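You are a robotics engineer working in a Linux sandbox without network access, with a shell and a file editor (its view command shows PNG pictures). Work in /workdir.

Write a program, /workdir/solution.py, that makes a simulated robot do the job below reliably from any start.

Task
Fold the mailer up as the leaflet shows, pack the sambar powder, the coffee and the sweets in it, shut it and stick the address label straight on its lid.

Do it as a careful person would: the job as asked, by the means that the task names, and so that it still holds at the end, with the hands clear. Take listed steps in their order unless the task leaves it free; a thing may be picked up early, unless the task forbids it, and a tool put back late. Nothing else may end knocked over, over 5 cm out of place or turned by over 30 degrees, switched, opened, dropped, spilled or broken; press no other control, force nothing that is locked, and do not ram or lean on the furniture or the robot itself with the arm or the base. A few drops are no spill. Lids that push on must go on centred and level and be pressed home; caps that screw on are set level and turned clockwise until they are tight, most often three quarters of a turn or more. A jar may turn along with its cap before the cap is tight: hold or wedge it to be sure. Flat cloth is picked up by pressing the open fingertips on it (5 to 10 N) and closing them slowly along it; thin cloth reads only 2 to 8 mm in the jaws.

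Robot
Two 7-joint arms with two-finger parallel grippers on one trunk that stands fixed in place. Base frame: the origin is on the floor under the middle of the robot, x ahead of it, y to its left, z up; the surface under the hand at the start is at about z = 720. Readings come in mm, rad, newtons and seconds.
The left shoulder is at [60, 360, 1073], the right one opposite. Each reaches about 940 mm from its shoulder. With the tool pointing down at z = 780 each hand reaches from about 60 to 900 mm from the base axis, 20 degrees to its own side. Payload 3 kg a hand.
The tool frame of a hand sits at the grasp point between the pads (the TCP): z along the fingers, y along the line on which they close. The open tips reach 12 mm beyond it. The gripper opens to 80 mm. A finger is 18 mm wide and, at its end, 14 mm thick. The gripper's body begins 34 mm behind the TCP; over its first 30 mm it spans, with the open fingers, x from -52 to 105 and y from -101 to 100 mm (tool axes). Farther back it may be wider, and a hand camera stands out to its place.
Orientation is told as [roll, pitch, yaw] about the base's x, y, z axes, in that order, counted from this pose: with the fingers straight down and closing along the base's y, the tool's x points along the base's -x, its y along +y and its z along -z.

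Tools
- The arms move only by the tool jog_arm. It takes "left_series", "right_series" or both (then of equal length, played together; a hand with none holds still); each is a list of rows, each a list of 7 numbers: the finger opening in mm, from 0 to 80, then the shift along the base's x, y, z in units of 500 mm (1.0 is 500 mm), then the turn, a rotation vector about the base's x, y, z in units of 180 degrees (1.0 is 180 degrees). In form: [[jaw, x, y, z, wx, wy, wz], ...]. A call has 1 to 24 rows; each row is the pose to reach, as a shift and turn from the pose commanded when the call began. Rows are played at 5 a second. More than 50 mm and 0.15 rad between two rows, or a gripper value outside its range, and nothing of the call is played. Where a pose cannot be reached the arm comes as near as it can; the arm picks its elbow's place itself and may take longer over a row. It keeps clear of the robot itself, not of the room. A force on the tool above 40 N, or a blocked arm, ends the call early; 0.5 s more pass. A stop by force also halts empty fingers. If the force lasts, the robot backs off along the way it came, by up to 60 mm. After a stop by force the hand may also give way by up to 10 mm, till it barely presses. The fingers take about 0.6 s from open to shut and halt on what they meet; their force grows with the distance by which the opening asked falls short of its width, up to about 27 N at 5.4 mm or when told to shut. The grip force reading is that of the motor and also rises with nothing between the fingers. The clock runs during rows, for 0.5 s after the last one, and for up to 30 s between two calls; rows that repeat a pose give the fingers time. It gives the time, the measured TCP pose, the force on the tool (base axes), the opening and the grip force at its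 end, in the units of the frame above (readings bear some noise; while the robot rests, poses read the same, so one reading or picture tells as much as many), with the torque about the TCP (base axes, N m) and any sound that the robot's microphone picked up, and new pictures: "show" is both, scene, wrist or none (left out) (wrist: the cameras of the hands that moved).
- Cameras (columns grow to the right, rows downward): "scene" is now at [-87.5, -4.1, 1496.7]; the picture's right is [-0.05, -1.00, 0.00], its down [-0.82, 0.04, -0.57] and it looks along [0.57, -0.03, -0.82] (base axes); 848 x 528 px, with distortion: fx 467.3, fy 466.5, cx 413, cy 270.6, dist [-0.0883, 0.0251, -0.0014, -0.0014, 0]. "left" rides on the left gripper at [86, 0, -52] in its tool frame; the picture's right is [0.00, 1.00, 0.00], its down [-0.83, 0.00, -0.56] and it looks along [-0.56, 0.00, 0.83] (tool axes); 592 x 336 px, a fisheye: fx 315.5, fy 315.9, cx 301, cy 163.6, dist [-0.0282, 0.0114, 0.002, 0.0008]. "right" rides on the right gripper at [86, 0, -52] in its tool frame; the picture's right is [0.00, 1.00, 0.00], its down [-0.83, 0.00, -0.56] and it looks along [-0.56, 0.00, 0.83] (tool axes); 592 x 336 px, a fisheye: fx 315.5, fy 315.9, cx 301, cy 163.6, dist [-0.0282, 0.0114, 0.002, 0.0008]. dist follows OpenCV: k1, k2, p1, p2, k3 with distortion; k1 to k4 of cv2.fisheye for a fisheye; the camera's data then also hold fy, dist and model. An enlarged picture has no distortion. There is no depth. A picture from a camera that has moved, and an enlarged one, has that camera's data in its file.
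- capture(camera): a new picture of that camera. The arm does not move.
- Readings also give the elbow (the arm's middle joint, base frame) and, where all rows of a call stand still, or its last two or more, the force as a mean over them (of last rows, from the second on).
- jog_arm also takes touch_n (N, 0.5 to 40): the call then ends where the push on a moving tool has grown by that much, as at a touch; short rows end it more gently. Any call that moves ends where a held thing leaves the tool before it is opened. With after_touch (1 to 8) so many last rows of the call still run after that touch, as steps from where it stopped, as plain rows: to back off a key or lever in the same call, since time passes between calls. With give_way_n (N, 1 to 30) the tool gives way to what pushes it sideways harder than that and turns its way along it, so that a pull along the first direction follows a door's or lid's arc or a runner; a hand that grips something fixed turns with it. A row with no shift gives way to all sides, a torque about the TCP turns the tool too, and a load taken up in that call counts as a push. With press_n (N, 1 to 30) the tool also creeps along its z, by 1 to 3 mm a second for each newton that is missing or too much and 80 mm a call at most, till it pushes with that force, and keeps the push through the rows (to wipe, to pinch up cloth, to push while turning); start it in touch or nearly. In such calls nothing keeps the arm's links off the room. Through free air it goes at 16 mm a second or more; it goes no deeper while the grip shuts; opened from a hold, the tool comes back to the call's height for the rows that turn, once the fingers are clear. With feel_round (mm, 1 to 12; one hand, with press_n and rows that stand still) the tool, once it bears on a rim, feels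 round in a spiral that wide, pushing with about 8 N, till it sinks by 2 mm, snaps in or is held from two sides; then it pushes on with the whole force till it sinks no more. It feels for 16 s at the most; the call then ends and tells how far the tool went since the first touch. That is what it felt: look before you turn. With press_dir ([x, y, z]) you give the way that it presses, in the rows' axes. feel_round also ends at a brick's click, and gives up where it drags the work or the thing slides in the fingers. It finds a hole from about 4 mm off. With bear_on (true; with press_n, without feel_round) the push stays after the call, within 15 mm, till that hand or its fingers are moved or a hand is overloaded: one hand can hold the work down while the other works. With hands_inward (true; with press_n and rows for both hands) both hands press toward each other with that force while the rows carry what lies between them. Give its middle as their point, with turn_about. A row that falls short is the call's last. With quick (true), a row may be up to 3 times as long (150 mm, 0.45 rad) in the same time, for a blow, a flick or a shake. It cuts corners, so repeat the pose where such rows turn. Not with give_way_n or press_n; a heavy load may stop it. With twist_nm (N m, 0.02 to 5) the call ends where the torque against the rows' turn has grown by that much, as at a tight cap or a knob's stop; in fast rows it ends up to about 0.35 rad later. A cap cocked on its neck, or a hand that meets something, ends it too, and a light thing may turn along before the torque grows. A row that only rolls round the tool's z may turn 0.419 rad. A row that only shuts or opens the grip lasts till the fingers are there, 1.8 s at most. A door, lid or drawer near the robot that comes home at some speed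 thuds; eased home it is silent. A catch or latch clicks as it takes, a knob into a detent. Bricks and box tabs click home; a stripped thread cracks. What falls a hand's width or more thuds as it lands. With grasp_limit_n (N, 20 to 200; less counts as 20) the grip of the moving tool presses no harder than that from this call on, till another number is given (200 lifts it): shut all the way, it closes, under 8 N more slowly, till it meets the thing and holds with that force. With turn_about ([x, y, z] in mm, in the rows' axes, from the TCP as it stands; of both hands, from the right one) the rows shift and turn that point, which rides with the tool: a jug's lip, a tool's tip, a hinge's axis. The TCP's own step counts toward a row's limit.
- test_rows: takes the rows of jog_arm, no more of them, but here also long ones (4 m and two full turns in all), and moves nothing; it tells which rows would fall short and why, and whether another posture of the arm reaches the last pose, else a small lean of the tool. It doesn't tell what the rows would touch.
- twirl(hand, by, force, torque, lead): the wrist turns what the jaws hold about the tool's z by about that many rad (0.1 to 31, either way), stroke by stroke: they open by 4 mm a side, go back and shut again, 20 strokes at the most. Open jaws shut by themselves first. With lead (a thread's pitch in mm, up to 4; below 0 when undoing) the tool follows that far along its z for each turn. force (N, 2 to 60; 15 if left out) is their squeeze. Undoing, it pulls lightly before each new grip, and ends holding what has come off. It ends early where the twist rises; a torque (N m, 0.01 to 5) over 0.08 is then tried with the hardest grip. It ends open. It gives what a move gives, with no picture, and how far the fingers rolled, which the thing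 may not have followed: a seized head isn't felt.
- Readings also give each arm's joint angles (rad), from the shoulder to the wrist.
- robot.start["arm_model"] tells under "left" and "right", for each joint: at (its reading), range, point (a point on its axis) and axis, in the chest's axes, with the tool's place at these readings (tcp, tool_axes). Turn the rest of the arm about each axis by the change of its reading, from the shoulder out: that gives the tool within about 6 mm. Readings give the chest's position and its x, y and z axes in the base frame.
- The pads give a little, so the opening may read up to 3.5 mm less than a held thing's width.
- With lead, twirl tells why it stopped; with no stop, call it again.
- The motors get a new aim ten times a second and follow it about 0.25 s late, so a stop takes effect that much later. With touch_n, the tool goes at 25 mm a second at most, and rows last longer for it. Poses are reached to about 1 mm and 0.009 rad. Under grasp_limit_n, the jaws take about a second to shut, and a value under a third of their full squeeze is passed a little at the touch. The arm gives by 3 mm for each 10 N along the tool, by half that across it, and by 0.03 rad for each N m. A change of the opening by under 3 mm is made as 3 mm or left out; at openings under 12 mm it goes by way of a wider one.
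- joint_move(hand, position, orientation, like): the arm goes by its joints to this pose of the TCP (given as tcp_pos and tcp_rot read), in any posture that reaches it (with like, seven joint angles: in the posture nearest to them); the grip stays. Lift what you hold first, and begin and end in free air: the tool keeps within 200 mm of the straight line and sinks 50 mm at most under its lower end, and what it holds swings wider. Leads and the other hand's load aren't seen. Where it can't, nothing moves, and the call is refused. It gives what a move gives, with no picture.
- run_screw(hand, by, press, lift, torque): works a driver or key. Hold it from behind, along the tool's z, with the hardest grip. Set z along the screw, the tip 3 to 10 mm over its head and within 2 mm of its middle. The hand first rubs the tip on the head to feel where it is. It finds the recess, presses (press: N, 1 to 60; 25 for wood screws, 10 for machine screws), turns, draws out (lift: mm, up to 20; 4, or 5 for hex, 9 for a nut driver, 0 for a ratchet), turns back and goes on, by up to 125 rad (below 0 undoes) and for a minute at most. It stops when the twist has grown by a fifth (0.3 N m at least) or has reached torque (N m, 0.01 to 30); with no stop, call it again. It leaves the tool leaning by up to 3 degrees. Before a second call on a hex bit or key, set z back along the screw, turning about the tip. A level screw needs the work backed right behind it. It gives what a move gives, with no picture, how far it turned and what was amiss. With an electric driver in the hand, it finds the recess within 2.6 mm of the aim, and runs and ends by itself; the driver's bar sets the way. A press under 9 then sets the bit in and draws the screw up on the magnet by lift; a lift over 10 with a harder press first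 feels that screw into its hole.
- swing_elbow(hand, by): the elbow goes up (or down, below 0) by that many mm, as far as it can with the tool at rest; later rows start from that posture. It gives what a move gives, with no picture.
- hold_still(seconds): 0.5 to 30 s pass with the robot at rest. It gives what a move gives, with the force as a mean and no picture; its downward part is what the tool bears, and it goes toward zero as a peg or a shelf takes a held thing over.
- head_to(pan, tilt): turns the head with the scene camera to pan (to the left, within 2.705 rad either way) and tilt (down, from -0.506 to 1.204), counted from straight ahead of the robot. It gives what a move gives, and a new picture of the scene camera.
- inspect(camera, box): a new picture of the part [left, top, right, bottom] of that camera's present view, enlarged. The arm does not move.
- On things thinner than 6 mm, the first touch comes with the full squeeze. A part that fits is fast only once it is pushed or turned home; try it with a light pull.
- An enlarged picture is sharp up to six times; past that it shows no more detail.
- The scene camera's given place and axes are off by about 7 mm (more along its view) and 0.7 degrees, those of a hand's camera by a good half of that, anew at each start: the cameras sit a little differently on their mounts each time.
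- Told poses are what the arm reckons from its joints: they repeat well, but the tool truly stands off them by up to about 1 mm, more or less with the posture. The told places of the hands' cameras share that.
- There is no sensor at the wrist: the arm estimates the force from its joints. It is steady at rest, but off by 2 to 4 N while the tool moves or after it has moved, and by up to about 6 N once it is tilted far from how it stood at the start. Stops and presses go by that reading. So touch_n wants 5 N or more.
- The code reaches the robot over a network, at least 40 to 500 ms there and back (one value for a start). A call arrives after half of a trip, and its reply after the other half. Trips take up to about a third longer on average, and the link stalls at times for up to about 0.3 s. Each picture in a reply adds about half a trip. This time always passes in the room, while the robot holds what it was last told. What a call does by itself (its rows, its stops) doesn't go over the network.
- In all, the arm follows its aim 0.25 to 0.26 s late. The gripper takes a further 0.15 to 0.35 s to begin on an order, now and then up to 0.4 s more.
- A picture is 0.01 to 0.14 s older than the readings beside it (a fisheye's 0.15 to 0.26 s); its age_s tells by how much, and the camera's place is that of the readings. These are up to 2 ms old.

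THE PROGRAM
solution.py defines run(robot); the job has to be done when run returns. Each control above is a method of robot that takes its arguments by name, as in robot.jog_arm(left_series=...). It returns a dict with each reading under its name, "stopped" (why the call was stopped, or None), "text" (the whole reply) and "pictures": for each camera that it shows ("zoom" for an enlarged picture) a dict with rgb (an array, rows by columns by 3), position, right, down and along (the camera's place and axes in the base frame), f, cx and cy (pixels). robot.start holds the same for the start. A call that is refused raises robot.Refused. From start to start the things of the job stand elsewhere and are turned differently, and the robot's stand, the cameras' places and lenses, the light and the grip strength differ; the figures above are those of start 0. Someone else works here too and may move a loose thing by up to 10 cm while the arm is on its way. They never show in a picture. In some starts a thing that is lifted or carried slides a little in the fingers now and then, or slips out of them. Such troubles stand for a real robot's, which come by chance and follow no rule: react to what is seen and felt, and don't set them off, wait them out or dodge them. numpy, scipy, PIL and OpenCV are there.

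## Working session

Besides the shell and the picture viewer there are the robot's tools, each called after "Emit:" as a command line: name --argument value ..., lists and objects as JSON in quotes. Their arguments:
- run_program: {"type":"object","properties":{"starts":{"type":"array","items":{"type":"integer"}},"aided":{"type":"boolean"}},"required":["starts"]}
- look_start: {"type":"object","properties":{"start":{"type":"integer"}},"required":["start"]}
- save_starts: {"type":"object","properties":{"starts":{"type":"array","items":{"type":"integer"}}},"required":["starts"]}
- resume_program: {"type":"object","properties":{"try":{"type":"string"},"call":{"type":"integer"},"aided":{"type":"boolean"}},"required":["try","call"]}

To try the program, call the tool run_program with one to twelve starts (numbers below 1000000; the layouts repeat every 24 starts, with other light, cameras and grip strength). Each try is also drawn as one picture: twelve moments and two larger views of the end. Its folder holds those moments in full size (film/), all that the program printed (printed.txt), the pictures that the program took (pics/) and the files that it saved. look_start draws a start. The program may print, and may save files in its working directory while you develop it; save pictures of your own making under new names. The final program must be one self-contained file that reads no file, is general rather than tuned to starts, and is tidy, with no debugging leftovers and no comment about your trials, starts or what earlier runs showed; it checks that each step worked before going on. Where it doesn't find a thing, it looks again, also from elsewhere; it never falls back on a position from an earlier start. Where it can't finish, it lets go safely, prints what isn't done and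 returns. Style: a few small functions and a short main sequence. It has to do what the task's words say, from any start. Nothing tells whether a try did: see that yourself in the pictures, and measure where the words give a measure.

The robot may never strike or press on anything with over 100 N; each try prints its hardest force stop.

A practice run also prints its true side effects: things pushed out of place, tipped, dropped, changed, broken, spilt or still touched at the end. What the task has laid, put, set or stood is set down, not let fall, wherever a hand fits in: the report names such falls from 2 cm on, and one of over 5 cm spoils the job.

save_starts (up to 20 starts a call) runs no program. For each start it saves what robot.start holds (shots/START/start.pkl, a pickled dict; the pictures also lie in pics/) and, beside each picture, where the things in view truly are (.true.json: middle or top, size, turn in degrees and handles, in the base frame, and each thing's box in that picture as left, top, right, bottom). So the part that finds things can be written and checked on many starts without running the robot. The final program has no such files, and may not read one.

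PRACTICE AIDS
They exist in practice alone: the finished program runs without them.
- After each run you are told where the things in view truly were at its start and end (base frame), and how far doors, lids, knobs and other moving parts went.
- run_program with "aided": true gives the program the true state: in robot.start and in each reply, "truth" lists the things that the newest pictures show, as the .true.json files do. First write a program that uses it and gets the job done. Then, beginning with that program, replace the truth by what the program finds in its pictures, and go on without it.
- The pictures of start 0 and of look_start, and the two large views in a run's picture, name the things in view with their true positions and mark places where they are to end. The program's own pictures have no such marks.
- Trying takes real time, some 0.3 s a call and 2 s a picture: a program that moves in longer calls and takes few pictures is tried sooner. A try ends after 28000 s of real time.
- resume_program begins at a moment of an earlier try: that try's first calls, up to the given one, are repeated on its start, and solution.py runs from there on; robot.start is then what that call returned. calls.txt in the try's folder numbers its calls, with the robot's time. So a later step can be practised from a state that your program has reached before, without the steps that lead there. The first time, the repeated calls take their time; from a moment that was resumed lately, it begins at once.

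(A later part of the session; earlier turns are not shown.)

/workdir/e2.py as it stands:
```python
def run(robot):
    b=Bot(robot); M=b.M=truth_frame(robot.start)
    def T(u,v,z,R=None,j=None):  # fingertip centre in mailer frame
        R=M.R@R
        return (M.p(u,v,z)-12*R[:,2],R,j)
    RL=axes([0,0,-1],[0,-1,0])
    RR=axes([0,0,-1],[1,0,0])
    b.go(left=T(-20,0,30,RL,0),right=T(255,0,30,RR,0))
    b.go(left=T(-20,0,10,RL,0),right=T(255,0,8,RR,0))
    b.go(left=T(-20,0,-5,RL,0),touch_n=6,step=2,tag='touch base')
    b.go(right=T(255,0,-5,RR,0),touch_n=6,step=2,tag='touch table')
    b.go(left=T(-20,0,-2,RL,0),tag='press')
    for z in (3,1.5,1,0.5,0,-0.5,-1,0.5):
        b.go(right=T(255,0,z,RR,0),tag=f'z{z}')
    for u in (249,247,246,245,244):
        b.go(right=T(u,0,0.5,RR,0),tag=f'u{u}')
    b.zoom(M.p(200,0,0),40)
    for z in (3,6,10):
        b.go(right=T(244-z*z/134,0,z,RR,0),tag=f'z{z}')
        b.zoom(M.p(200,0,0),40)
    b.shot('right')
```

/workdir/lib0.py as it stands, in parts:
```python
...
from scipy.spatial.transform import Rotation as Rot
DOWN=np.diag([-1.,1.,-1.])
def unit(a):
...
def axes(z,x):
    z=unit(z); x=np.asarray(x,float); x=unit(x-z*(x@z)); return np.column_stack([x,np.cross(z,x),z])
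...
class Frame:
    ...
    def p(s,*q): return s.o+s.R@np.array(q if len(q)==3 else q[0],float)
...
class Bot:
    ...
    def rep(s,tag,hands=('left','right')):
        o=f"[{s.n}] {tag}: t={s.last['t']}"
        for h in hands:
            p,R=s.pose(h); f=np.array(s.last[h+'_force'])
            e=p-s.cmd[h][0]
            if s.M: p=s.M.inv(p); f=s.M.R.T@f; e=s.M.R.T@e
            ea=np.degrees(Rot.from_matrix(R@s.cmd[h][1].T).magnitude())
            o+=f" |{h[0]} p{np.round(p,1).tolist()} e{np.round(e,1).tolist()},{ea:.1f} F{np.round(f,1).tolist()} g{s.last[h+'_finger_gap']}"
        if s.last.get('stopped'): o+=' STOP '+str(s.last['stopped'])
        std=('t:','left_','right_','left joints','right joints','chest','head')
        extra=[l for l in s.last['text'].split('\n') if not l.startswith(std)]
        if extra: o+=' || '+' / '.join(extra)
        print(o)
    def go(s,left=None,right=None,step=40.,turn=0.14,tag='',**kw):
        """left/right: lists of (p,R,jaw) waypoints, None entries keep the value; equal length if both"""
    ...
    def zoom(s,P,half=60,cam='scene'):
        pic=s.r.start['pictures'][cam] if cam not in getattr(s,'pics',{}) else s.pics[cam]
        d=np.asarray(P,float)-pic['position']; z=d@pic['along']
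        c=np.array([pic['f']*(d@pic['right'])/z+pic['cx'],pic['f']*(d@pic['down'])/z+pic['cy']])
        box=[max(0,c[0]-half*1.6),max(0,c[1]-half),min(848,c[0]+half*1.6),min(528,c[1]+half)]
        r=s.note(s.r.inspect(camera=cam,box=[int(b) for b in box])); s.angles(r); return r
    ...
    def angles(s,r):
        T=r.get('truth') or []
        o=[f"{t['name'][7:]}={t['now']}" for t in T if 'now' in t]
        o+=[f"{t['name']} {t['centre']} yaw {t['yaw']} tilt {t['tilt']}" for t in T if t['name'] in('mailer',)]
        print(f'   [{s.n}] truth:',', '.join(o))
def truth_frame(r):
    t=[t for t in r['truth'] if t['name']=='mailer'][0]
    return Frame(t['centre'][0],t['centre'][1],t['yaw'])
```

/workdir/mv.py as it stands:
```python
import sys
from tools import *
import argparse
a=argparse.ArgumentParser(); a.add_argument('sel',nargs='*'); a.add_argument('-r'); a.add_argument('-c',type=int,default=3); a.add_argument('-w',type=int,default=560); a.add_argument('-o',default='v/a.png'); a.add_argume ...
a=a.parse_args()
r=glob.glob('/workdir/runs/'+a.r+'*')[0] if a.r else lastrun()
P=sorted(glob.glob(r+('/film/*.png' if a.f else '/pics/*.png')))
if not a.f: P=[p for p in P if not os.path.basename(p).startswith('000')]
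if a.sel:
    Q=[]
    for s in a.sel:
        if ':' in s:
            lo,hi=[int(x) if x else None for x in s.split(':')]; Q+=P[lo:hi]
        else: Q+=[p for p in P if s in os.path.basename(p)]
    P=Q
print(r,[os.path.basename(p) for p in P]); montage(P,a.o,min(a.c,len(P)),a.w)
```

Emit:
run_program --starts '[5]' --aided true

```text
start 5: the program ran to its end; ended at 25 s after 26 calls; force stops 5, the hardest at 164 N; side effects: parcel label feed is still touched; picture: runs/004_start5/film.png
truly, at the start (base frame, mm): mailer middle [489.0, -22.0, 721.0], turned -83.0 degrees; sambar powder middle [494.0, 397.0, 738.0], turned -135.0 degrees; mailer inside top [493.0, -22.0, 723.0], turned -83.0 degrees; coffee middle [558.0, 342.0, 738.0], turned -131.0 degrees; sweets middle [623.0, 287.0, 738.0], turned -127.0 degrees; address label middle [505.0, -467.0, 795.0], turned -46.0 degrees; mailer left inner wall middle [464.0, 179.0, 721.0], turned to 0.0 degrees (shut 90.0, open 0.0); mailer left wall top middle [468.0, 142.0, 721.0], turned to 0.0 degrees (shut 90.0, open 0.0); parcel goods board middle [558.0, 342.0, 724.0], turned -131.0 degrees; mailer left outer wall middle [473.0, 105.0, 721.0], turned to -0.0 degrees (shut 90.0, open 0.0); mailer left front ear middle [389.0, 80.0, 721.0], turned to -0.0 degrees (shut 90.0, open 0.0); mailer left back ear middle [561.0, 102.0, 721.0], turned to 0.0 degrees (shut 90.0, open 0.0); mailer right lid wing middle [677.0, -107.0, 721.0], turned to 0.0 degrees (shut 90.0, open 0.0); mailer right back ear middle [590.0, -124.0, 721.0], turned to 0.0 degrees (shut 90.0, open 0.0); mailer right inner wall middle [515.0, -224.0, 721.0], turned to 0.0 degrees (shut 90.0, open 0.0); mailer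 right wall top middle [510.0, -187.0, 721.0], turned to 0.0 degrees (shut 90.0, open 0.0)
truly, at the end (base frame, mm): mailer middle [491.0, -25.0, 722.0], turned -83.0 degrees; sambar powder middle [494.0, 397.0, 738.0], turned -135.0 degrees; mailer inside top [495.0, -24.0, 723.0], turned -83.0 degrees; coffee middle [558.0, 342.0, 738.0], turned -131.0 degrees; sweets middle [623.0, 287.0, 738.0], turned -127.0 degrees; address label middle [505.0, -467.0, 795.0], turned -47.0 degrees; mailer right inner wall middle [517.0, -226.0, 722.0], turned to -0.0 degrees (shut 90.0, open 0.0); mailer right wall top middle [513.0, -189.0, 722.0], turned to -0.0 degrees (shut 90.0, open 0.0); mailer front wall middle [404.0, -36.0, 722.0], turned to 0.0 degrees (shut 90.0, open 0.0); mailer back wall middle [579.0, -13.0, 722.0], turned to -0.0 degrees (shut 90.0, open 0.0); mailer left outer wall middle [475.0, 102.0, 722.0], turned to 0.0 degrees (shut 90.0, open 0.0); mailer right outer wall middle [508.0, -152.0, 722.0], turned to 0.0 degrees (shut 90.0, open 0.0); mailer left front ear middle [391.0, 77.0, 722.0], turned to 0.0 degrees (shut 90.0, open 0.0); mailer left back ear middle [563.0, 99.0, 722.0], turned to 0.0 degrees (shut 90.0, open 0.0); mailer left wall top middle [470.0, 140.0, 722.0], turned to -0.0 degrees (shut 90.0, open 0.0); mailer right front ear middle [420.0, -149.0, 722.0], turned to 0.0 degrees (shut 90.0, open 0.0)
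truly, parts that move: mailer left inner wall turns from 90 (shut) to 0 (open) degrees: 0 at the start, 0 to 0 on the way, 0 at the end; mailer left wall top turns from 90 (shut) to 0 (open) degrees: 0 at the start, 0 to 0 on the way, -0 at the end; mailer left outer wall turns from 90 (shut) to 0 (open) degrees: -0 at the start, -0 to -0 on the way, 0 at the end; mailer left front ear turns from 90 (shut) to 0 (open) degrees: -0 at the start, -0 to -0 on the way, 0 at the end; mailer left back ear turns from 90 (shut) to 0 (open) degrees: 0 at the start, 0 to 0 on the way, 0 at the end; mailer right lid wing turns from 90 (shut) to 0 (open) degrees: 0 at the start, 0 to 0 on the way, 0 at the end; mailer right back ear turns from 90 (shut) to 0 (open) degrees: 0 at the start, 0 to 0 on the way, 0 at the end; mailer right inner wall turns from 90 (shut) to 0 (open) degrees: 0 at the start, 0 to 0 on the way, -0 at the end
 stops so far: 3, the hardest at 164 N
[18] u244: t=21.2 |r p[250.8, 2.0, 23.4] e[0.0, 0.0, 0.0],0.0 F[-0.2, -0.6, 0.3] g0.0 STOP stopped in row 1 (right hand): the force on the tool passed its limit at 41 N (the readings are from after the stop); the commanded pose is now the measured one || stops so far: 4, the hardest at 164 N / stopped in row 1 (right hand): the force on the tool passed its limit at 41 N (the readings are from after the stop); the commanded pose is now the measured one
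   [19] truth: right inner wall=-0.0, right wall top=-0.0, front wall=0.0, back wall=-0.0, left outer wall=0.0, right outer wall=0.0, left front ear=0.0, left back ear=0.0, left wall top=-0.0, right front ear=0.0, mailer [491.0, -25.0, 721.0] yaw -83.0 tilt 0
[20] z3: t=22.1 |r p[249.7, 2.4, 23.1] e[0.0, 0.0, 0.0],0.0 F[-0.5, -0.5, 0.3] g0.0 STOP stopped in row 1 (right hand): the force on the tool passed its limit at 40 N (the readings are from after the stop); the commanded pose is now the measured one || stops so far: 5, the hardest at 164 N / stopped in row 1 (right hand): the force on the tool passed its limit at 40 N (the readings are from after the stop); the commanded pose is now the measured one
   [21] truth: right inner wall=-0.0, right wall top=-0.0, front wall=0.0, back wall=-0.0, left outer wall=0.0, right outer wall=0.0, left front ear=0.0, left back ear=0.0, left wall top=-0.0, right front ear=0.0, mailer [491.0, -25.0, 722.0] yaw -83.0 tilt 0
[22] z6: t=23.2 |r p[248.3, 1.1, 23.7] e[4.5, 1.1, 5.7],1.6 F[12.3, -0.7, 14.1] g0.0 || stops so far: 5, the hardest at 164 N
   [23] truth: right inner wall=-0.0, right wall top=-0.0, front wall=0.0, back wall=-0.0, left outer wall=0.0, right outer wall=0.0, left front ear=0.0, left back ear=0.0, left wall top=-0.0, right front ear=0.0, mailer [491.0, -25.0, 722.0] yaw -83.0 tilt 0
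[24] z10: t=24.3 |r p[244.7, 0.7, 24.8] e[1.5, 0.7, 2.8],0.9 F[3.0, -0.2, 5.8] g0.0 || stops so far: 5, the hardest at 164 N
   [25] truth: right inner wall=-0.0, right wall top=-0.0, front wall=0.0, back wall=-0.0, left outer wall=0.0, right outer wall=0.0, left front ear=0.0, left back ear=0.0, left wall top=-0.0, right front ear=0.0, mailer [491.0, -25.0, 722.0] yaw -83.0 tilt 0
   [26] truth: right inner wall=-0.0, right wall top=-0.0, front wall=0.0, back wall=-0.0, left outer wall=0.0, right outer wall=0.0, left front ear=0.0, left back ear=0.0, left wall top=-0.0, right front ear=0.0, mailer [491.0, -25.0, 722.0] yaw -83.0 tilt 0
```

```bash
cd /workdir; cat $(ls -dt runs/* | head -1)/printed.txt; python3 mv.py
```

```text
[1] : t=3.2 |l p[-20.5, -0.3, 42.0] e[-0.5, -0.3, 0.0],0.4 F[-0.7, 0.4, -0.8] g0.0 |r p[254.1, -0.4, 42.7] e[-0.9, -0.4, 0.7],0.5 F[0.2, 0.2, 0.3] g0.0
[2] : t=4.3 |l p[-20.5, -0.6, 27.3] e[0.0, 0.0, 0.0],0.0 F[-0.5, 1.7, -1.8] g0.0 |r p[255.7, -1.2, 25.6] e[0.0, 0.0, 0.0],0.0 F[0.6, 0.8, 0.1] g0.0 STOP stopped in row 1 (right hand): the force on the tool passed its limit at 164 N (the readings are from after the stop); the commanded pose is now the measured one || stops so far: 1, the hardest at 164 N / stopped in row 1 (right hand): the force on the tool passed its limit at 164 N (the readings are from after the stop); the commanded pose is now the measured one
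[3] touch base: t=6.8 |l p[-20.1, 0.1, 16.1] e[0.0, 0.0, 0.0],0.0 F[-1.0, 1.5, 0.4] g0.0 STOP stopped in row 9 (left hand): the force on the tool changed by as much as was asked; the commanded pose now lies on the row's line, as far along as the tool got || stops so far: 1, the hardest at 164 N / stopped in row 9 (left hand): the force on the tool changed by as much as was asked; the commanded pose now lies on the row's line, as far along as the tool got
[4] touch table: t=8.2 |r p[256.1, -0.9, 25.4] e[0.0, 0.0, 0.0],0.0 F[1.6, 0.3, 2.8] g0.0 STOP stopped in row 4 (right hand): the force on the tool changed by as much as was asked; the commanded pose now lies on the row's line, as far along as the tool got || stops so far: 1, the hardest at 164 N / stopped in row 4 (right hand): the force on the tool changed by as much as was asked; the commanded pose now lies on the row's line, as far along as the tool got
[5] press: t=9.1 |l p[-19.9, 0.4, 15.9] e[0.1, 0.4, 5.9],0.2 F[-4.5, -2.1, 13.8] g0.0 || stops so far: 1, the hardest at 164 N
[6] z3: t=9.9 |r p[256.5, 0.9, 22.8] e[1.5, 0.9, 7.8],2.3 F[5.3, -6.1, 18.5] g0.0 || stops so far: 1, the hardest at 164 N
[7] z1.5: t=10.8 |r p[256.8, 1.2, 22.3] e[1.8, 1.2, 8.8],2.7 F[6.1, -6.4, 20.5] g0.0 || stops so far: 1, the hardest at 164 N
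[8] z1: t=11.7 |r p[257.3, 1.3, 22.4] e[2.3, 1.3, 9.4],2.8 F[5.6, -6.8, 20.6] g0.0 || stops so far: 1, the hardest at 164 N
[9] z0.5: t=12.6 |r p[257.5, 1.4, 22.1] e[2.5, 1.4, 9.6],2.9 F[6.2, -7.9, 22.1] g0.0 || stops so far: 1, the hardest at 164 N
[10] z0: t=13.4 |r p[257.5, 1.5, 22.1] e[2.5, 1.5, 10.1],3.0 F[6.0, -7.7, 22.1] g0.0 || stops so far: 1, the hardest at 164 N
[11] z-0.5: t=14.3 |r p[257.5, 1.5, 22.1] e[2.5, 1.5, 10.6],3.0 F[5.9, -7.7, 22.3] g0.0 || stops so far: 1, the hardest at 164 N
[12] z-1: t=15.1 |r p[257.5, 1.8, 21.7] e[2.5, 1.8, 10.7],3.3 F[6.9, -8.9, 24.7] g0.0 || stops so far: 1, the hardest at 164 N
[13] z0.5: t=16.0 |r p[257.2, 1.6, 22.1] e[2.2, 1.6, 9.6],2.9 F[5.3, -6.2, 21.0] g0.0 || stops so far: 1, the hardest at 164 N
[14] u249: t=16.9 |r p[256.6, 1.6, 22.8] e[7.6, 1.6, 10.3],2.5 F[20.4, -7.2, 24.7] g0.0 || stops so far: 1, the hardest at 164 N
[15] u247: t=17.9 |r p[255.7, 1.7, 22.3] e[0.0, 0.0, 0.0],0.0 F[-0.2, -2.0, 1.9] g0.0 STOP stopped in row 1 (right hand): the force on the tool passed its limit at 40 N (the readings are from after the stop); the commanded pose is now the measured one || stops so far: 2, the hardest at 164 N / stopped in row 1 (right hand): the force on the tool passed its limit at 40 N (the readings are from after the stop); the commanded pose is now the measured one
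[16] u246: t=19.1 |r p[254.2, 1.7, 22.5] e[0.0, 0.0, 0.0],0.0 F[-1.2, -0.8, -0.1] g0.0 STOP stopped in row 1 (right hand): the force on the tool passed its limit at 51 N (the readings are from after the stop); the commanded pose is now the measured one || stops so far: 3, the hardest at 164 N / stopped in row 1 (right hand): the force on the tool passed its limit at 51 N (the readings are from after the stop); the commanded pose is now the measured one
[17] u245: t=20.0 |r p[251.8, 1.7, 23.7] e[6.8, 1.7, 11.2],1.9 F[17.9, -5.8, 23.5] g0.0 || stops so far: 3, the hardest at 164 N
[18] u244: t=21.2 |r p[250.8, 2.0, 23.4] e[0.0, 0.0, 0.0],0.0 F[-0.2, -0.6, 0.3] g0.0 STOP stopped in row 1 (right hand): the force on the tool passed its limit at 41 N (the readings are from after the stop); the commanded pose is now the measured one || stops so far: 4, the hardest at 164 N / stopped in row 1 (right hand): the force on the tool passed its limit at 41 N (the readings are from after the stop); the commanded pose is now the measured one
   [19] truth: right inner wall=-0.0, right wall top=-0.0, front wall=0.0, back wall=-0.0, left outer wall=0.0, right outer wall=0.0, left front ear=0.0, left back ear=0.0, left wall top=-0.0, right front ear=0.0, mailer [491.0, -25.0, 721.0] yaw -83.0 tilt 0
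[20] z3: t=22.1 |r p[249.7, 2.4, 23.1] e[0.0, 0.0, 0.0],0.0 F[-0.5, -0.5, 0.3] g0.0 STOP stopped in row 1 (right hand): the force on the tool passed its limit at 40 N (the readings are from after the stop); the commanded pose is now the measured one || stops so far: 5, the hardest at 164 N / stopped in row 1 (right hand): the force on the tool passed its limit at 40 N (the readings are from after the stop); the commanded pose is now the measured one
   [21] truth: right inner wall=-0.0, right wall top=-0.0, front wall=0.0, back wall=-0.0, left outer wall=0.0, right outer wall=0.0, left front ear=0.0, left back ear=0.0, left wall top=-0.0, right front ear=0.0, mailer [491.0, -25.0, 722.0] yaw -83.0 tilt 0
[22] z6: t=23.2 |r p[248.3, 1.1, 23.7] e[4.5, 1.1, 5.7],1.6 F[12.3, -0.7, 14.1] g0.0 || stops so far: 5, the hardest at 164 N
   [23] truth: right inner wall=-0.0, right wall top=-0.0, front wall=0.0, back wall=-0.0, left outer wall=0.0, right outer wall=0.0, left front ear=0.0, left back ear=0.0, left wall top=-0.0, right front ear=0.0, mailer [491.0, -25.0, 722.0] yaw -83.0 tilt 0
[24] z10: t=24.3 |r p[244.7, 0.7, 24.8] e[1.5, 0.7, 2.8],0.9 F[3.0, -0.2, 5.8] g0.0 || stops so far: 5, the hardest at 164 N
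   [25] truth: right inner wall=-0.0, right wall top=-0.0, front wall=0.0, back wall=-0.0, left outer wall=0.0, right outer wall=0.0, left front ear=0.0, left back ear=0.0, left wall top=-0.0, right front ear=0.0, mailer [491.0, -25.0, 722.0] yaw -83.0 tilt 0
   [26] truth: right inner wall=-0.0, right wall top=-0.0, front wall=0.0, back wall=-0.0, left outer wall=0.0, right outer wall=0.0, left front ear=0.0, left back ear=0.0, left wall top=-0.0, right front ear=0.0, mailer [491.0, -25.0, 722.0] yaw -83.0 tilt 0
/workdir/runs/004_start5 ['022_zoom.png', '024_zoom.png', '027_zoom.png', '029_zoom.png', '030_right.png']
```

View /workdir/v/a.png

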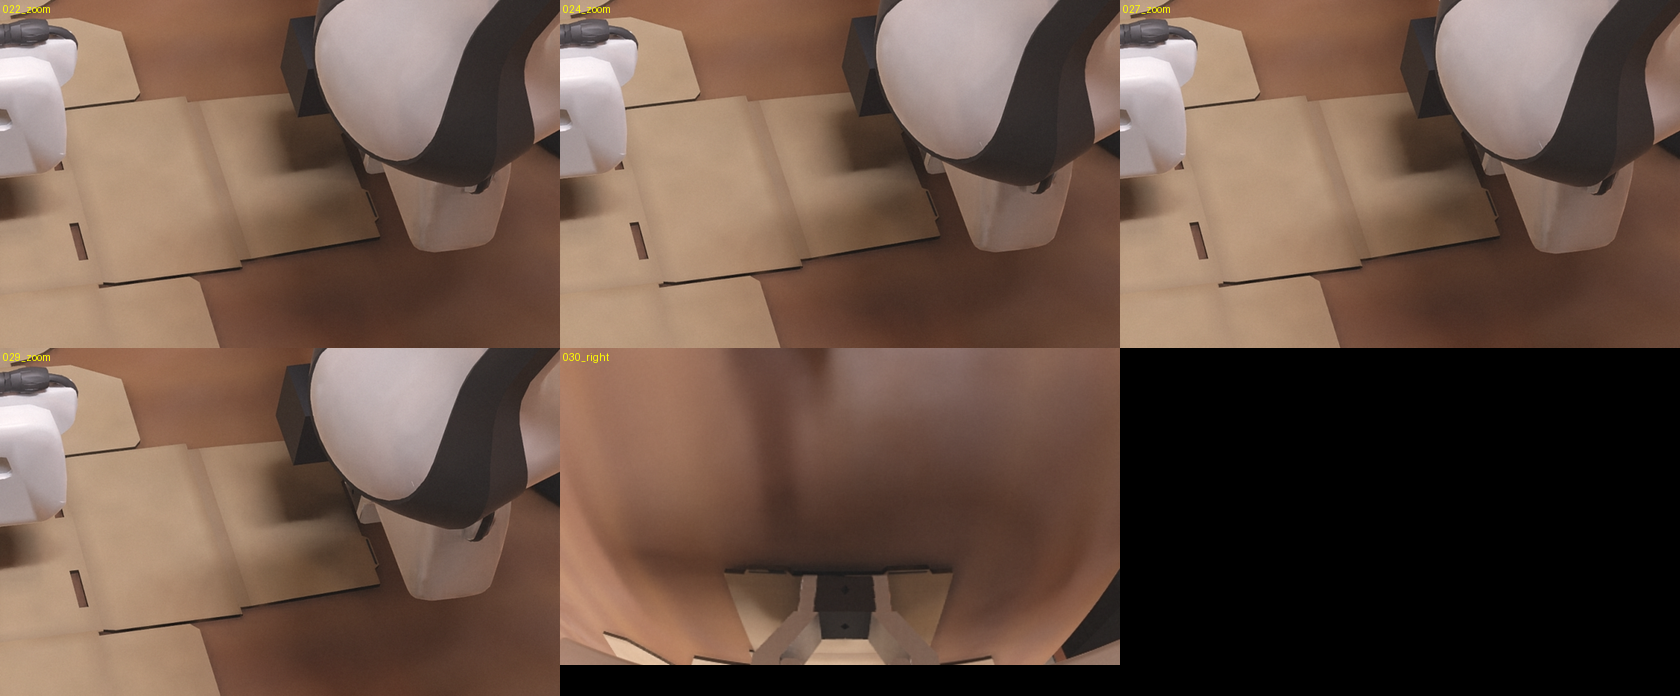

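```bash
cd /workdir; python3 - <<'EOF'
s=open('lib0.py').read()
s=s.replace("DOWN=np.diag","LOG=open('log.txt','w')\ndef log(*a):\n    print(*a,file=LOG,flush=True)\nDOWN=np.diag",1)
s=s.replace("        print(o)\n","        log(o)\n").replace("print(f'   [{s.n}] truth:'","log(f'   [{s.n}] truth:'")
s=s.replace("""        if s.last.get('stopped'): o+=' STOP '+str(s.last['stopped'])
        std=('t:',""","""        if s.last.get('stopped'): o+=' STOP '+str(s.last['stopped']).split(';')[0].replace('stopped in ','').replace('the force on the tool ','')[:90]
        std=('stopped in','stops so far','t:',""")
s=s.replace("""        o=[f"{t['name'][7:]}={t['now']}" for t in T if 'now' in t]""","""        ab=lambda n:''.join(w[0] for w in n.split()[1:]).upper() if len(n.split())>2 and 'tuck' not in n else n.split()[1]
        o=sorted(f"{ab(t['name'])}={t['now']:.0f}" for t in T if 'now' in t)""")
open('lib0.py','w').write(s)
s=open('e2.py').read()
s=s.replace("RR=axes([0,0,-1],[1,0,0])","RR=axes([0,0,-1],[-1,0,0])")
open('e2.py','w').write(s)
EOF
cat > lg <<'EOF'
#!/bin/bash
d=$(ls -dt /workdir/runs/* | head -1); f=$(find $d -name log.txt | head -1); cat $f
EOF
chmod +x lg; cat lib0.py e2.py > solution.py
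```

```text
(no output)
```

Emit:
run_program --starts '[5]' --aided true

```text
start 5: the program ran to its end; ended at 24 s after 26 calls; force stops 0; side effects: parcel is still touched; picture: runs/005_start5/film.png
truly, at the start (base frame, mm): mailer middle [489.0, -22.0, 721.0], turned -83.0 degrees; sambar powder middle [494.0, 397.0, 738.0], turned -135.0 degrees; mailer inside top [493.0, -22.0, 723.0], turned -83.0 degrees; coffee middle [558.0, 342.0, 738.0], turned -131.0 degrees; sweets middle [623.0, 287.0, 738.0], turned -127.0 degrees; address label middle [505.0, -467.0, 795.0], turned -46.0 degrees; mailer left inner wall middle [464.0, 179.0, 721.0], turned to 0.0 degrees (shut 90.0, open 0.0); mailer left wall top middle [468.0, 142.0, 721.0], turned to 0.0 degrees (shut 90.0, open 0.0); parcel goods board middle [558.0, 342.0, 724.0], turned -131.0 degrees; mailer left outer wall middle [473.0, 105.0, 721.0], turned to -0.0 degrees (shut 90.0, open 0.0); mailer left front ear middle [389.0, 80.0, 721.0], turned to -0.0 degrees (shut 90.0, open 0.0); mailer left back ear middle [561.0, 102.0, 721.0], turned to 0.0 degrees (shut 90.0, open 0.0); mailer right lid wing middle [677.0, -107.0, 721.0], turned to 0.0 degrees (shut 90.0, open 0.0); mailer right back ear middle [590.0, -124.0, 721.0], turned to 0.0 degrees (shut 90.0, open 0.0); mailer right inner wall middle [515.0, -224.0, 721.0], turned to 0.0 degrees (shut 90.0, open 0.0); mailer right wall top middle [510.0, -187.0, 721.0], turned to 0.0 degrees (shut 90.0, open 0.0)
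truly, at the end (base frame, mm): mailer middle [490.0, -22.0, 721.0], turned -83.0 degrees; sambar powder middle [494.0, 397.0, 738.0], turned -135.0 degrees; mailer inside top [494.0, -22.0, 723.0], turned -83.0 degrees; coffee middle [558.0, 342.0, 738.0], turned -131.0 degrees; sweets middle [623.0, 287.0, 738.0], turned -127.0 degrees; address label middle [505.0, -467.0, 795.0], turned -46.0 degrees; mailer right inner wall middle [516.0, -224.0, 723.0], turned to 0.5 degrees (shut 90.0, open 0.0); mailer right wall top middle [511.0, -187.0, 722.0], turned to 0.7 degrees (shut 90.0, open 0.0); mailer front wall middle [403.0, -33.0, 722.0], turned to 0.0 degrees (shut 90.0, open 0.0); mailer back wall middle [578.0, -11.0, 721.0], turned to 0.0 degrees (shut 90.0, open 0.0); mailer left outer wall middle [474.0, 105.0, 722.0], turned to 0.0 degrees (shut 90.0, open 0.0); mailer right outer wall middle [506.0, -149.0, 722.0], turned to 0.3 degrees (shut 90.0, open 0.0); mailer left front ear middle [389.0, 80.0, 722.0], turned to 0.0 degrees (shut 90.0, open 0.0); mailer left back ear middle [562.0, 102.0, 722.0], turned to 0.0 degrees (shut 90.0, open 0.0); mailer left wall top middle [469.0, 142.0, 722.0], turned to -0.0 degrees (shut 90.0, open 0.0); mailer right front ear middle [418.0, -146.0, 722.0], turned to 0.0 degrees (shut 90.0, open 0.0)
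truly, parts that move: mailer left inner wall turns from 90 (shut) to 0 (open) degrees: 0 at the start, 0 to 0 on the way, 0 at the end; mailer left wall top turns from 90 (shut) to 0 (open) degrees: 0 at the start, 0 to 0 on the way, -0 at the end; mailer left outer wall turns from 90 (shut) to 0 (open) degrees: -0 at the start, -0 to -0 on the way, 0 at the end; mailer left front ear turns from 90 (shut) to 0 (open) degrees: -0 at the start, -0 to -0 on the way, 0 at the end; mailer left back ear turns from 90 (shut) to 0 (open) degrees: 0 at the start, 0 to 0 on the way, 0 at the end; mailer right lid wing turns from 90 (shut) to 0 (open) degrees: 0 at the start, 0 to 0 on the way, 0 at the end; mailer right back ear turns from 90 (shut) to 0 (open) degrees: 0 at the start, 0 to 0 on the way, 0 at the end; mailer right inner wall turns from 90 (shut) to 0 (open) degrees: 0 at the start, 0 to 0.5 on the way, 0.5 at the end
```

```bash
cd /workdir; ./lg; python3 mv.py -w 450 -c 3
```

```text
[1] : t=3.0 |l p[-19.5, -0.6, 42.1] e[0.5, -0.6, 0.1],0.2 F[-1.2, 1.2, -1.1] g0.0 |r p[254.7, 0.2, 42.1] e[-0.3, 0.2, 0.1],0.3 F[1.8, 0.1, 0.0] g0.0
[2] : t=3.9 |l p[-19.6, -0.1, 22.6] e[0.4, -0.1, 0.6],0.1 F[0.1, 0.4, -1.0] g0.0 |r p[254.0, 0.3, 20.0] e[-1.0, 0.3, 0.0],0.2 F[2.2, -0.5, -1.3] g0.0
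[3] touch base: t=5.7 |l p[-19.4, 0.1, 16.1] e[0.0, 0.0, 0.0],0.0 F[0.2, 0.7, -0.5] g0.0 STOP row 6 (left hand): changed by as much as was asked
[4] touch table: t=7.6 |r p[254.7, 0.7, 12.5] e[0.0, 0.0, 0.0],0.0 F[2.6, -0.2, -0.7] g0.0 STOP row 6 (right hand): changed by as much as was asked
[5] press: t=8.5 |l p[-19.1, 0.4, 15.9] e[0.9, 0.4, 5.9],0.2 F[-1.8, -2.6, 12.9] g0.0
[6] z3: t=9.3 |r p[254.5, -0.9, 15.0] e[-0.5, -0.9, 0.0],0.2 F[2.9, 0.7, -0.6] g0.0
[7] z1.5: t=10.2 |r p[255.7, -0.6, 13.5] e[0.7, -0.6, 0.0],0.2 F[2.7, -0.1, -1.0] g0.0
[8] z1: t=11.1 |r p[255.4, -0.6, 13.5] e[0.4, -0.6, 0.5],0.2 F[2.6, -0.0, -0.9] g0.0
[9] z0.5: t=11.9 |r p[255.5, -0.8, 12.5] e[0.5, -0.8, 0.0],0.2 F[2.9, -0.1, -0.6] g0.0
[10] z0: t=12.8 |r p[255.4, -0.8, 12.5] e[0.4, -0.8, 0.5],0.2 F[2.8, -0.0, -0.6] g0.0
[11] z-0.5: t=13.7 |r p[255.4, -0.8, 12.4] e[0.4, -0.8, 0.9],0.2 F[3.0, 0.1, 1.5] g0.0
[12] z-1: t=14.5 |r p[255.4, -0.8, 12.4] e[0.4, -0.8, 1.4],0.2 F[3.0, 0.7, 1.7] g0.0
[13] z0.5: t=15.4 |r p[255.3, -1.3, 12.4] e[0.3, -1.3, -0.1],0.1 F[2.4, 0.1, -0.2] g0.0
[14] u249: t=16.2 |r p[249.4, -0.2, 12.9] e[0.4, -0.2, 0.4],0.2 F[2.4, 0.4, -0.5] g0.0
[15] u247: t=17.1 |r p[247.3, -0.1, 13.1] e[0.3, -0.1, 0.6],0.2 F[1.7, 0.6, -0.2] g0.0
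[16] u246: t=18.0 |r p[246.5, -0.2, 13.0] e[0.5, -0.2, 0.5],0.2 F[2.2, 0.4, -0.7] g0.0
[17] u245: t=18.8 |r p[246.4, -0.1, 12.6] e[1.4, -0.1, 0.1],0.2 F[4.0, 0.1, -0.2] g0.0
[18] u244: t=19.7 |r p[246.4, -0.1, 12.7] e[2.4, -0.1, 0.2],0.2 F[6.4, -0.1, -0.2] g0.0
   [19] truth: BW=-0, FW=0, LBE=0, LFE=0, LOW=0, LWT=-0, RFE=0, RIW=0, ROW=0, RWT=0, mailer [490.0, -23.0, 721.0] yaw -83.0 tilt 0
[20] z3: t=20.8 |r p[246.1, 0.0, 15.0] e[2.2, 0.0, 0.0],0.2 F[6.0, 1.1, -1.5] g0.0
   [21] truth: BW=0, FW=0, LBE=0, LFE=0, LOW=0, LWT=-0, RFE=0, RIW=0, ROW=1, RWT=0, mailer [490.0, -23.0, 721.0] yaw -83.0 tilt 0
[22] z6: t=21.9 |r p[245.4, 0.1, 18.6] e[1.7, 0.1, 0.6],0.2 F[7.1, 0.6, -2.2] g0.0
   [23] truth: BW=0, FW=0, LBE=0, LFE=0, LOW=0, LWT=-0, RFE=0, RIW=0, ROW=2, RWT=0, mailer [490.0, -22.0, 721.0] yaw -83.0 tilt 0
[24] z10: t=23.2 |r p[242.8, -0.4, 22.3] e[-0.5, -0.4, 0.3],0.2 F[2.0, 0.4, -1.3] g0.0
   [25] truth: BW=0, FW=0, LBE=0, LFE=0, LOW=0, LWT=-0, RFE=0, RIW=0, ROW=0, RWT=1, mailer [490.0, -22.0, 721.0] yaw -83.0 tilt 0
   [26] truth: BW=0, FW=0, LBE=0, LFE=0, LOW=0, LWT=-0, RFE=0, RIW=0, ROW=0, RWT=1, mailer [490.0, -22.0, 721.0] yaw -83.0 tilt 0
/workdir/runs/005_start5 ['022_zoom.png', '024_zoom.png', '027_zoom.png', '029_zoom.png', '030_right.png']
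```

View /workdir/v/a.png

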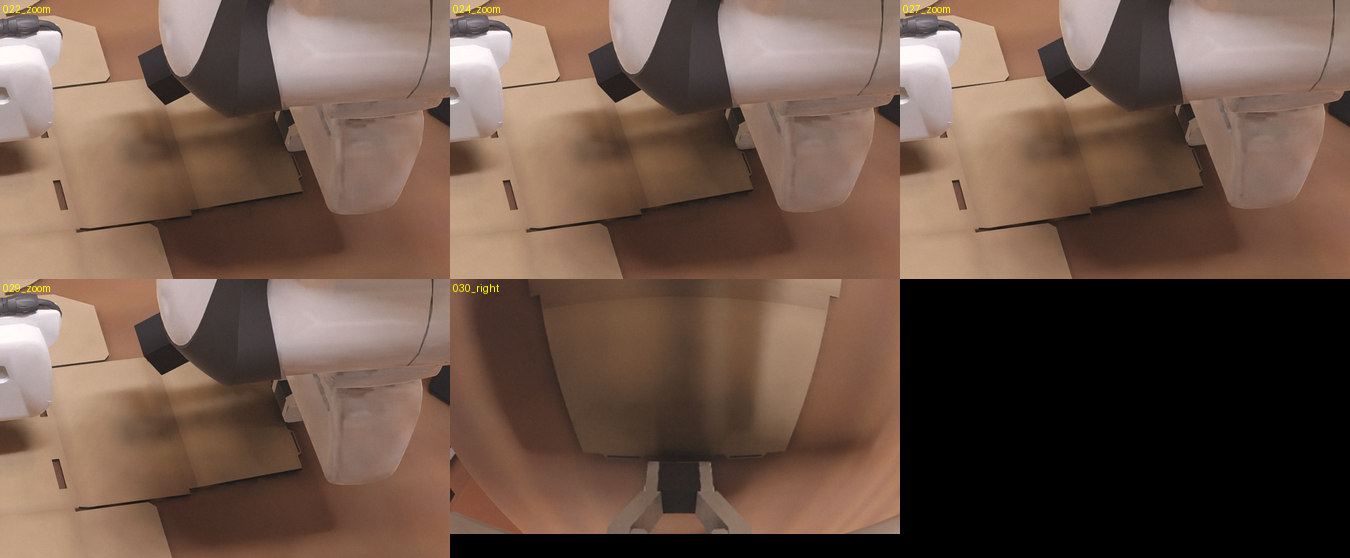

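```bash
cd /workdir; cat >> lib0.py <<'EOF'
class Ex(Bot):
    """experiment helpers in the mailer frame"""
    def T(s,u,v,z,R,j=0,off=(0,0,12.4)):
        R=s.M.R@R
        return (s.M.p(u,v,z)-R@np.array(off,float),R,j)
    def peek(s,u=0,v=0,half=60): return s.zoom(s.M.p(u,v,30),half)
EOF
cat > e2.py <<'EOF'
def run(robot):
    b=Ex(robot); M=b.M=truth_frame(robot.start); T=b.T
    RL=axes([0,0,-1],[0,-1,0])
    RR=axes([0,0,-1],[0,-1,0])   # tool y = -u
    b.go(left=T(-50,0,30,RL,0),right=T(258,0,45,RR,0))
    b.go(left=T(-50,0,-3,RL,0),step=3,tag='press')
    # front wall with outer face
    RF=axes([0,0,-1],[1,0,0])   # tool y = -v
    o=(0,-13.5,12.4)
    b.go(right=T(60,-135,45,RF,0,o))
    b.go(right=T(60,-135,0.3,RF,0,o),step=5)
    b.go(right=T(60,-122,0.3,RF,0,o),step=2)
    for a in (4,10,20,30,45):
        r=68; t=np.radians(a)
        b.go(right=T(60,-54-r*np.cos(t),0.3+r*np.sin(t),RF,0,o),step=2,tag=f'a{a}')
        b.peek(0,-90,40)
    b.go(right=T(60,-150,50,RF,0,o),step=10)
    b.peek(0,-90,40)
EOF
cat lib0.py e2.py > solution.py
```

```text
(no output)
```

Emit:
run_program --starts '[5]' --aided true

```text
start 5: the program ran to its end; ended at 25 s after 17 calls; force stops 0; side effects: parcel is still touched; picture: runs/006_start5/film.png
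truly, at the start (base frame, mm): mailer middle [489.0, -22.0, 721.0], turned -83.0 degrees; sambar powder middle [494.0, 397.0, 738.0], turned -135.0 degrees; mailer inside top [493.0, -22.0, 723.0], turned -83.0 degrees; coffee middle [558.0, 342.0, 738.0], turned -131.0 degrees; sweets middle [623.0, 287.0, 738.0], turned -127.0 degrees; address label middle [505.0, -467.0, 795.0], turned -46.0 degrees; mailer left inner wall middle [464.0, 179.0, 721.0], turned to 0.0 degrees (shut 90.0, open 0.0); mailer left wall top middle [468.0, 142.0, 721.0], turned to 0.0 degrees (shut 90.0, open 0.0); parcel goods board middle [558.0, 342.0, 724.0], turned -131.0 degrees; mailer left outer wall middle [473.0, 105.0, 721.0], turned to -0.0 degrees (shut 90.0, open 0.0); mailer left front ear middle [389.0, 80.0, 721.0], turned to -0.0 degrees (shut 90.0, open 0.0); mailer left back ear middle [561.0, 102.0, 721.0], turned to 0.0 degrees (shut 90.0, open 0.0); mailer right lid wing middle [677.0, -107.0, 721.0], turned to 0.0 degrees (shut 90.0, open 0.0); mailer right back ear middle [590.0, -124.0, 721.0], turned to 0.0 degrees (shut 90.0, open 0.0); mailer right inner wall middle [515.0, -224.0, 721.0], turned to 0.0 degrees (shut 90.0, open 0.0); mailer right wall top middle [510.0, -187.0, 721.0], turned to 0.0 degrees (shut 90.0, open 0.0)
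truly, at the end (base frame, mm): mailer middle [490.0, -23.0, 721.0], turned -83.0 degrees; sambar powder middle [494.0, 397.0, 738.0], turned -135.0 degrees; mailer inside top [494.0, -22.0, 723.0], turned -83.0 degrees; coffee middle [558.0, 342.0, 738.0], turned -131.0 degrees; sweets middle [623.0, 287.0, 738.0], turned -127.0 degrees; address label middle [505.0, -467.0, 795.0], turned -46.0 degrees; mailer left outer wall middle [473.0, 104.0, 721.0], turned to 0.0 degrees (shut 90.0, open 0.0); mailer front wall middle [402.0, -34.0, 722.0], turned to 0.0 degrees (shut 90.0, open 0.0); mailer back wall middle [578.0, -12.0, 721.0], turned to 0.0 degrees (shut 90.0, open 0.0); mailer left front ear middle [389.0, 79.0, 722.0], turned to 0.0 degrees (shut 90.0, open 0.0); mailer left back ear middle [562.0, 101.0, 722.0], turned to 0.0 degrees (shut 90.0, open 0.0); mailer right front ear middle [418.0, -147.0, 722.0], turned to 0.0 degrees (shut 90.0, open 0.0); mailer left wall top middle [469.0, 142.0, 722.0], turned to -0.0 degrees (shut 90.0, open 0.0); mailer left inner wall middle [464.0, 179.0, 722.0], turned to -0.0 degrees (shut 90.0, open 0.0); mailer right outer wall middle [506.0, -150.0, 722.0], turned to 0.0 degrees (shut 90.0, open 0.0); mailer lid middle [664.0, -1.0, 721.0], turned to -0.0 degrees (shut 90.0, open 0.0)
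truly, parts that move: mailer left inner wall turns from 90 (shut) to 0 (open) degrees: 0 at the start, 0 to 0 on the way, -0 at the end; mailer left wall top turns from 90 (shut) to 0 (open) degrees: 0 at the start, 0 to 0 on the way, -0 at the end; mailer left outer wall turns from 90 (shut) to 0 (open) degrees: -0 at the start, -0 to -0 on the way, 0 at the end; mailer left front ear turns from 90 (shut) to 0 (open) degrees: -0 at the start, -0 to -0 on the way, 0 at the end; mailer left back ear turns from 90 (shut) to 0 (open) degrees: 0 at the start, 0 to 0 on the way, 0 at the end; mailer right lid wing turns from 90 (shut) to 0 (open) degrees: 0 at the start, 0 to 0 on the way, 0 at the end; mailer right back ear turns from 90 (shut) to 0 (open) degrees: 0 at the start, 0 to 0 on the way, 0 at the end; mailer right inner wall turns from 90 (shut) to 0 (open) degrees: 0 at the start, 0 to 0 on the way, -0 at the end
```

```bash
cd /workdir; ./lg; python3 mv.py -w 450 -c 3
```

```text
[1] : t=2.2 |l p[-49.9, -1.0, 43.1] e[0.1, -1.0, 0.7],0.3 F[-0.9, -0.3, 0.0] g0.0 |r p[258.1, -0.6, 57.7] e[0.1, -0.6, 0.3],0.4 F[-0.1, -0.3, -0.6] g0.0
[2] press: t=5.1 |l p[-50.0, -0.6, 15.9] e[-0.0, -0.6, 6.5],0.2 F[-5.8, -3.3, 15.4] g0.0
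[3] : t=8.4 |r p[59.6, -149.2, 57.8] e[-0.4, -0.7, 0.4],0.3 F[0.7, -0.2, 0.3] g0.0
[4] : t=10.9 |r p[60.0, -148.8, 12.6] e[0.0, -0.3, -0.1],0.2 F[2.0, -1.4, 0.5] g0.0
[5] : t=12.9 |r p[60.0, -136.1, 13.1] e[-0.0, -0.6, 0.4],0.2 F[2.6, -1.4, -0.3] g0.0
[6] a4: t=14.2 |r p[60.2, -135.3, 18.0] e[0.2, -0.0, 0.6],0.2 F[2.9, -0.1, -1.0] g0.0
   [7] truth: BW=0, FW=0, LBE=0, LFE=0, LIW=-0, LOW=0, LWT=-0, RFE=0, ROW=-0, RWT=-0, mailer [489.0, -23.0, 721.0] yaw -83.0 tilt 0
[8] a10: t=15.9 |r p[59.9, -134.3, 25.0] e[-0.1, 0.2, 0.5],0.2 F[2.4, -0.6, -1.1] g0.0
   [9] truth: BW=0, FW=0, LBE=0, LFE=0, LIW=-0, LOW=0, LWT=-0, RFE=0, ROW=-0, RWT=-0, mailer [489.0, -23.0, 721.0] yaw -83.0 tilt 0
[10] a20: t=18.1 |r p[60.1, -131.4, 36.0] e[0.1, -0.0, 0.0],0.2 F[1.1, -0.8, -0.3] g0.0
   [11] truth: BW=0, FW=0, LBE=0, LFE=0, LIW=-0, LOW=0, LWT=-0, RFE=0, ROW=-0, RWT=-0, mailer [489.0, -23.0, 721.0] yaw -83.0 tilt 0
[12] a30: t=20.2 |r p[59.9, -126.5, 46.6] e[-0.1, -0.2, -0.1],0.2 F[0.7, -1.4, -0.8] g0.0
   [13] truth: BW=0, FW=0, LBE=0, LFE=0, LIW=-0, LOW=0, LWT=-0, RFE=-0, ROW=-0, RWT=-0, mailer [489.0, -23.0, 721.0] yaw -83.0 tilt 0
[14] a45: t=22.9 |r p[59.8, -116.0, 61.1] e[-0.2, -0.4, 0.3],0.2 F[2.2, -1.9, -1.0] g0.0
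   [15] truth: BW=-0, FW=0, LBE=0, LFE=0, LIW=-0, LOW=0, LWT=-0, RFE=0, ROW=0, RWT=-0, mailer [490.0, -23.0, 721.0] yaw -83.0 tilt 0
[16] : t=24.9 |r p[60.1, -163.2, 62.6] e[0.1, 0.3, 0.2],0.3 F[-0.3, 0.9, 0.0] g0.0
   [17] truth: BW=0, FW=0, LBE=0, LFE=0, LIW=-0, LOW=0, LWT=-0, RFE=0, ROW=0, lid=0, mailer [490.0, -23.0, 721.0] yaw -83.0 tilt 0
/workdir/runs/006_start5 ['009_zoom.png', '012_zoom.png', '014_zoom.png', '016_zoom.png', '019_zoom.png', '021_zoom.png']
```

View /workdir/v/a.png

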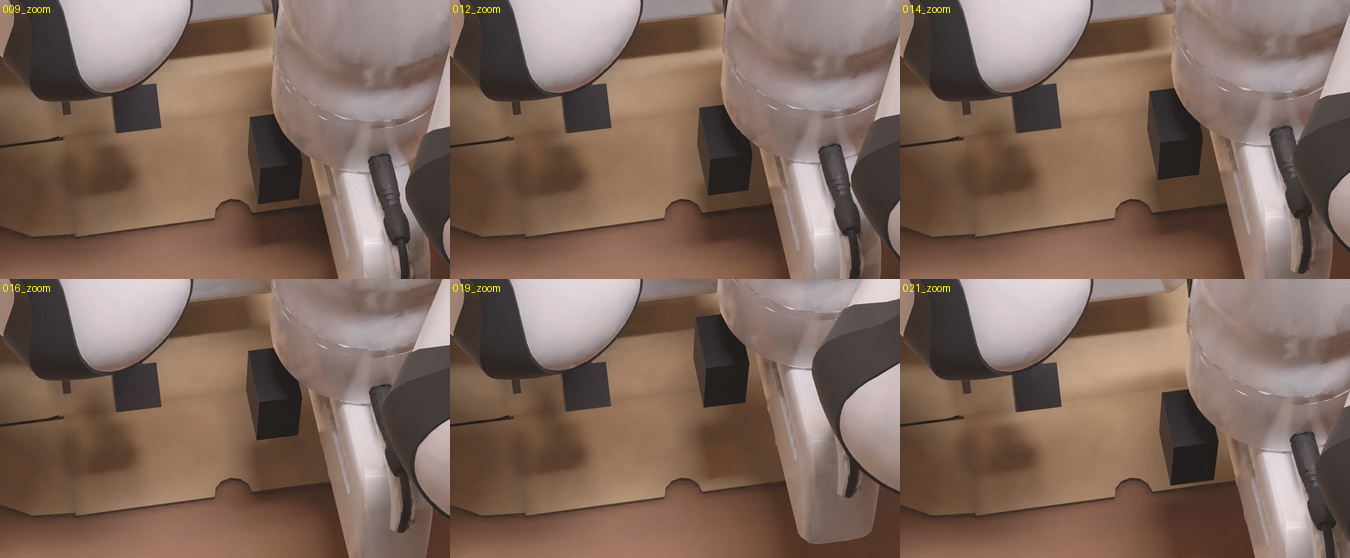

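```bash
cd /workdir; cat > e2.py <<'EOF'
def run(robot):
    b=Ex(robot); M=b.M=truth_frame(robot.start); T=b.T
    RL=axes([0,0,-1],[0,1,0])
    RR=axes([0,0,-1],[0,-1,0])   # tool y = -u
    b.go(left=T(-50,10,30,RL,0),right=T(258,0,45,RR,0))
    b.go(left=T(-50,10,-5,RL,0),step=3,tag='press')
    # front wall with outer face
    RF=axes([0,0,-1],[1,0,0])   # tool y = -v
    o=(0,-13.5,12.4)
    b.go(right=T(60,-128,45,RF,0,o))
    b.go(right=T(60,-128,0.0,RF,0,o),step=5)
    for v in (-122,-120,-118,-117):
        b.go(right=T(60,v,0.0,RF,0,o),step=2,tag=f'v{v}')
    for a in (4,10,20,30,45):
        r=63; t=np.radians(a)
        b.go(right=T(60,-54-r*np.cos(t),68*np.sin(t),RF,0,o),step=2,tag=f'a{a}')
        b.peek(0,-90,40)
    b.go(right=T(60,-150,50,RF,0,o),step=10)
    b.peek(0,-90,40)
EOF
cat lib0.py e2.py > solution.py
```

```text
(no output)
```

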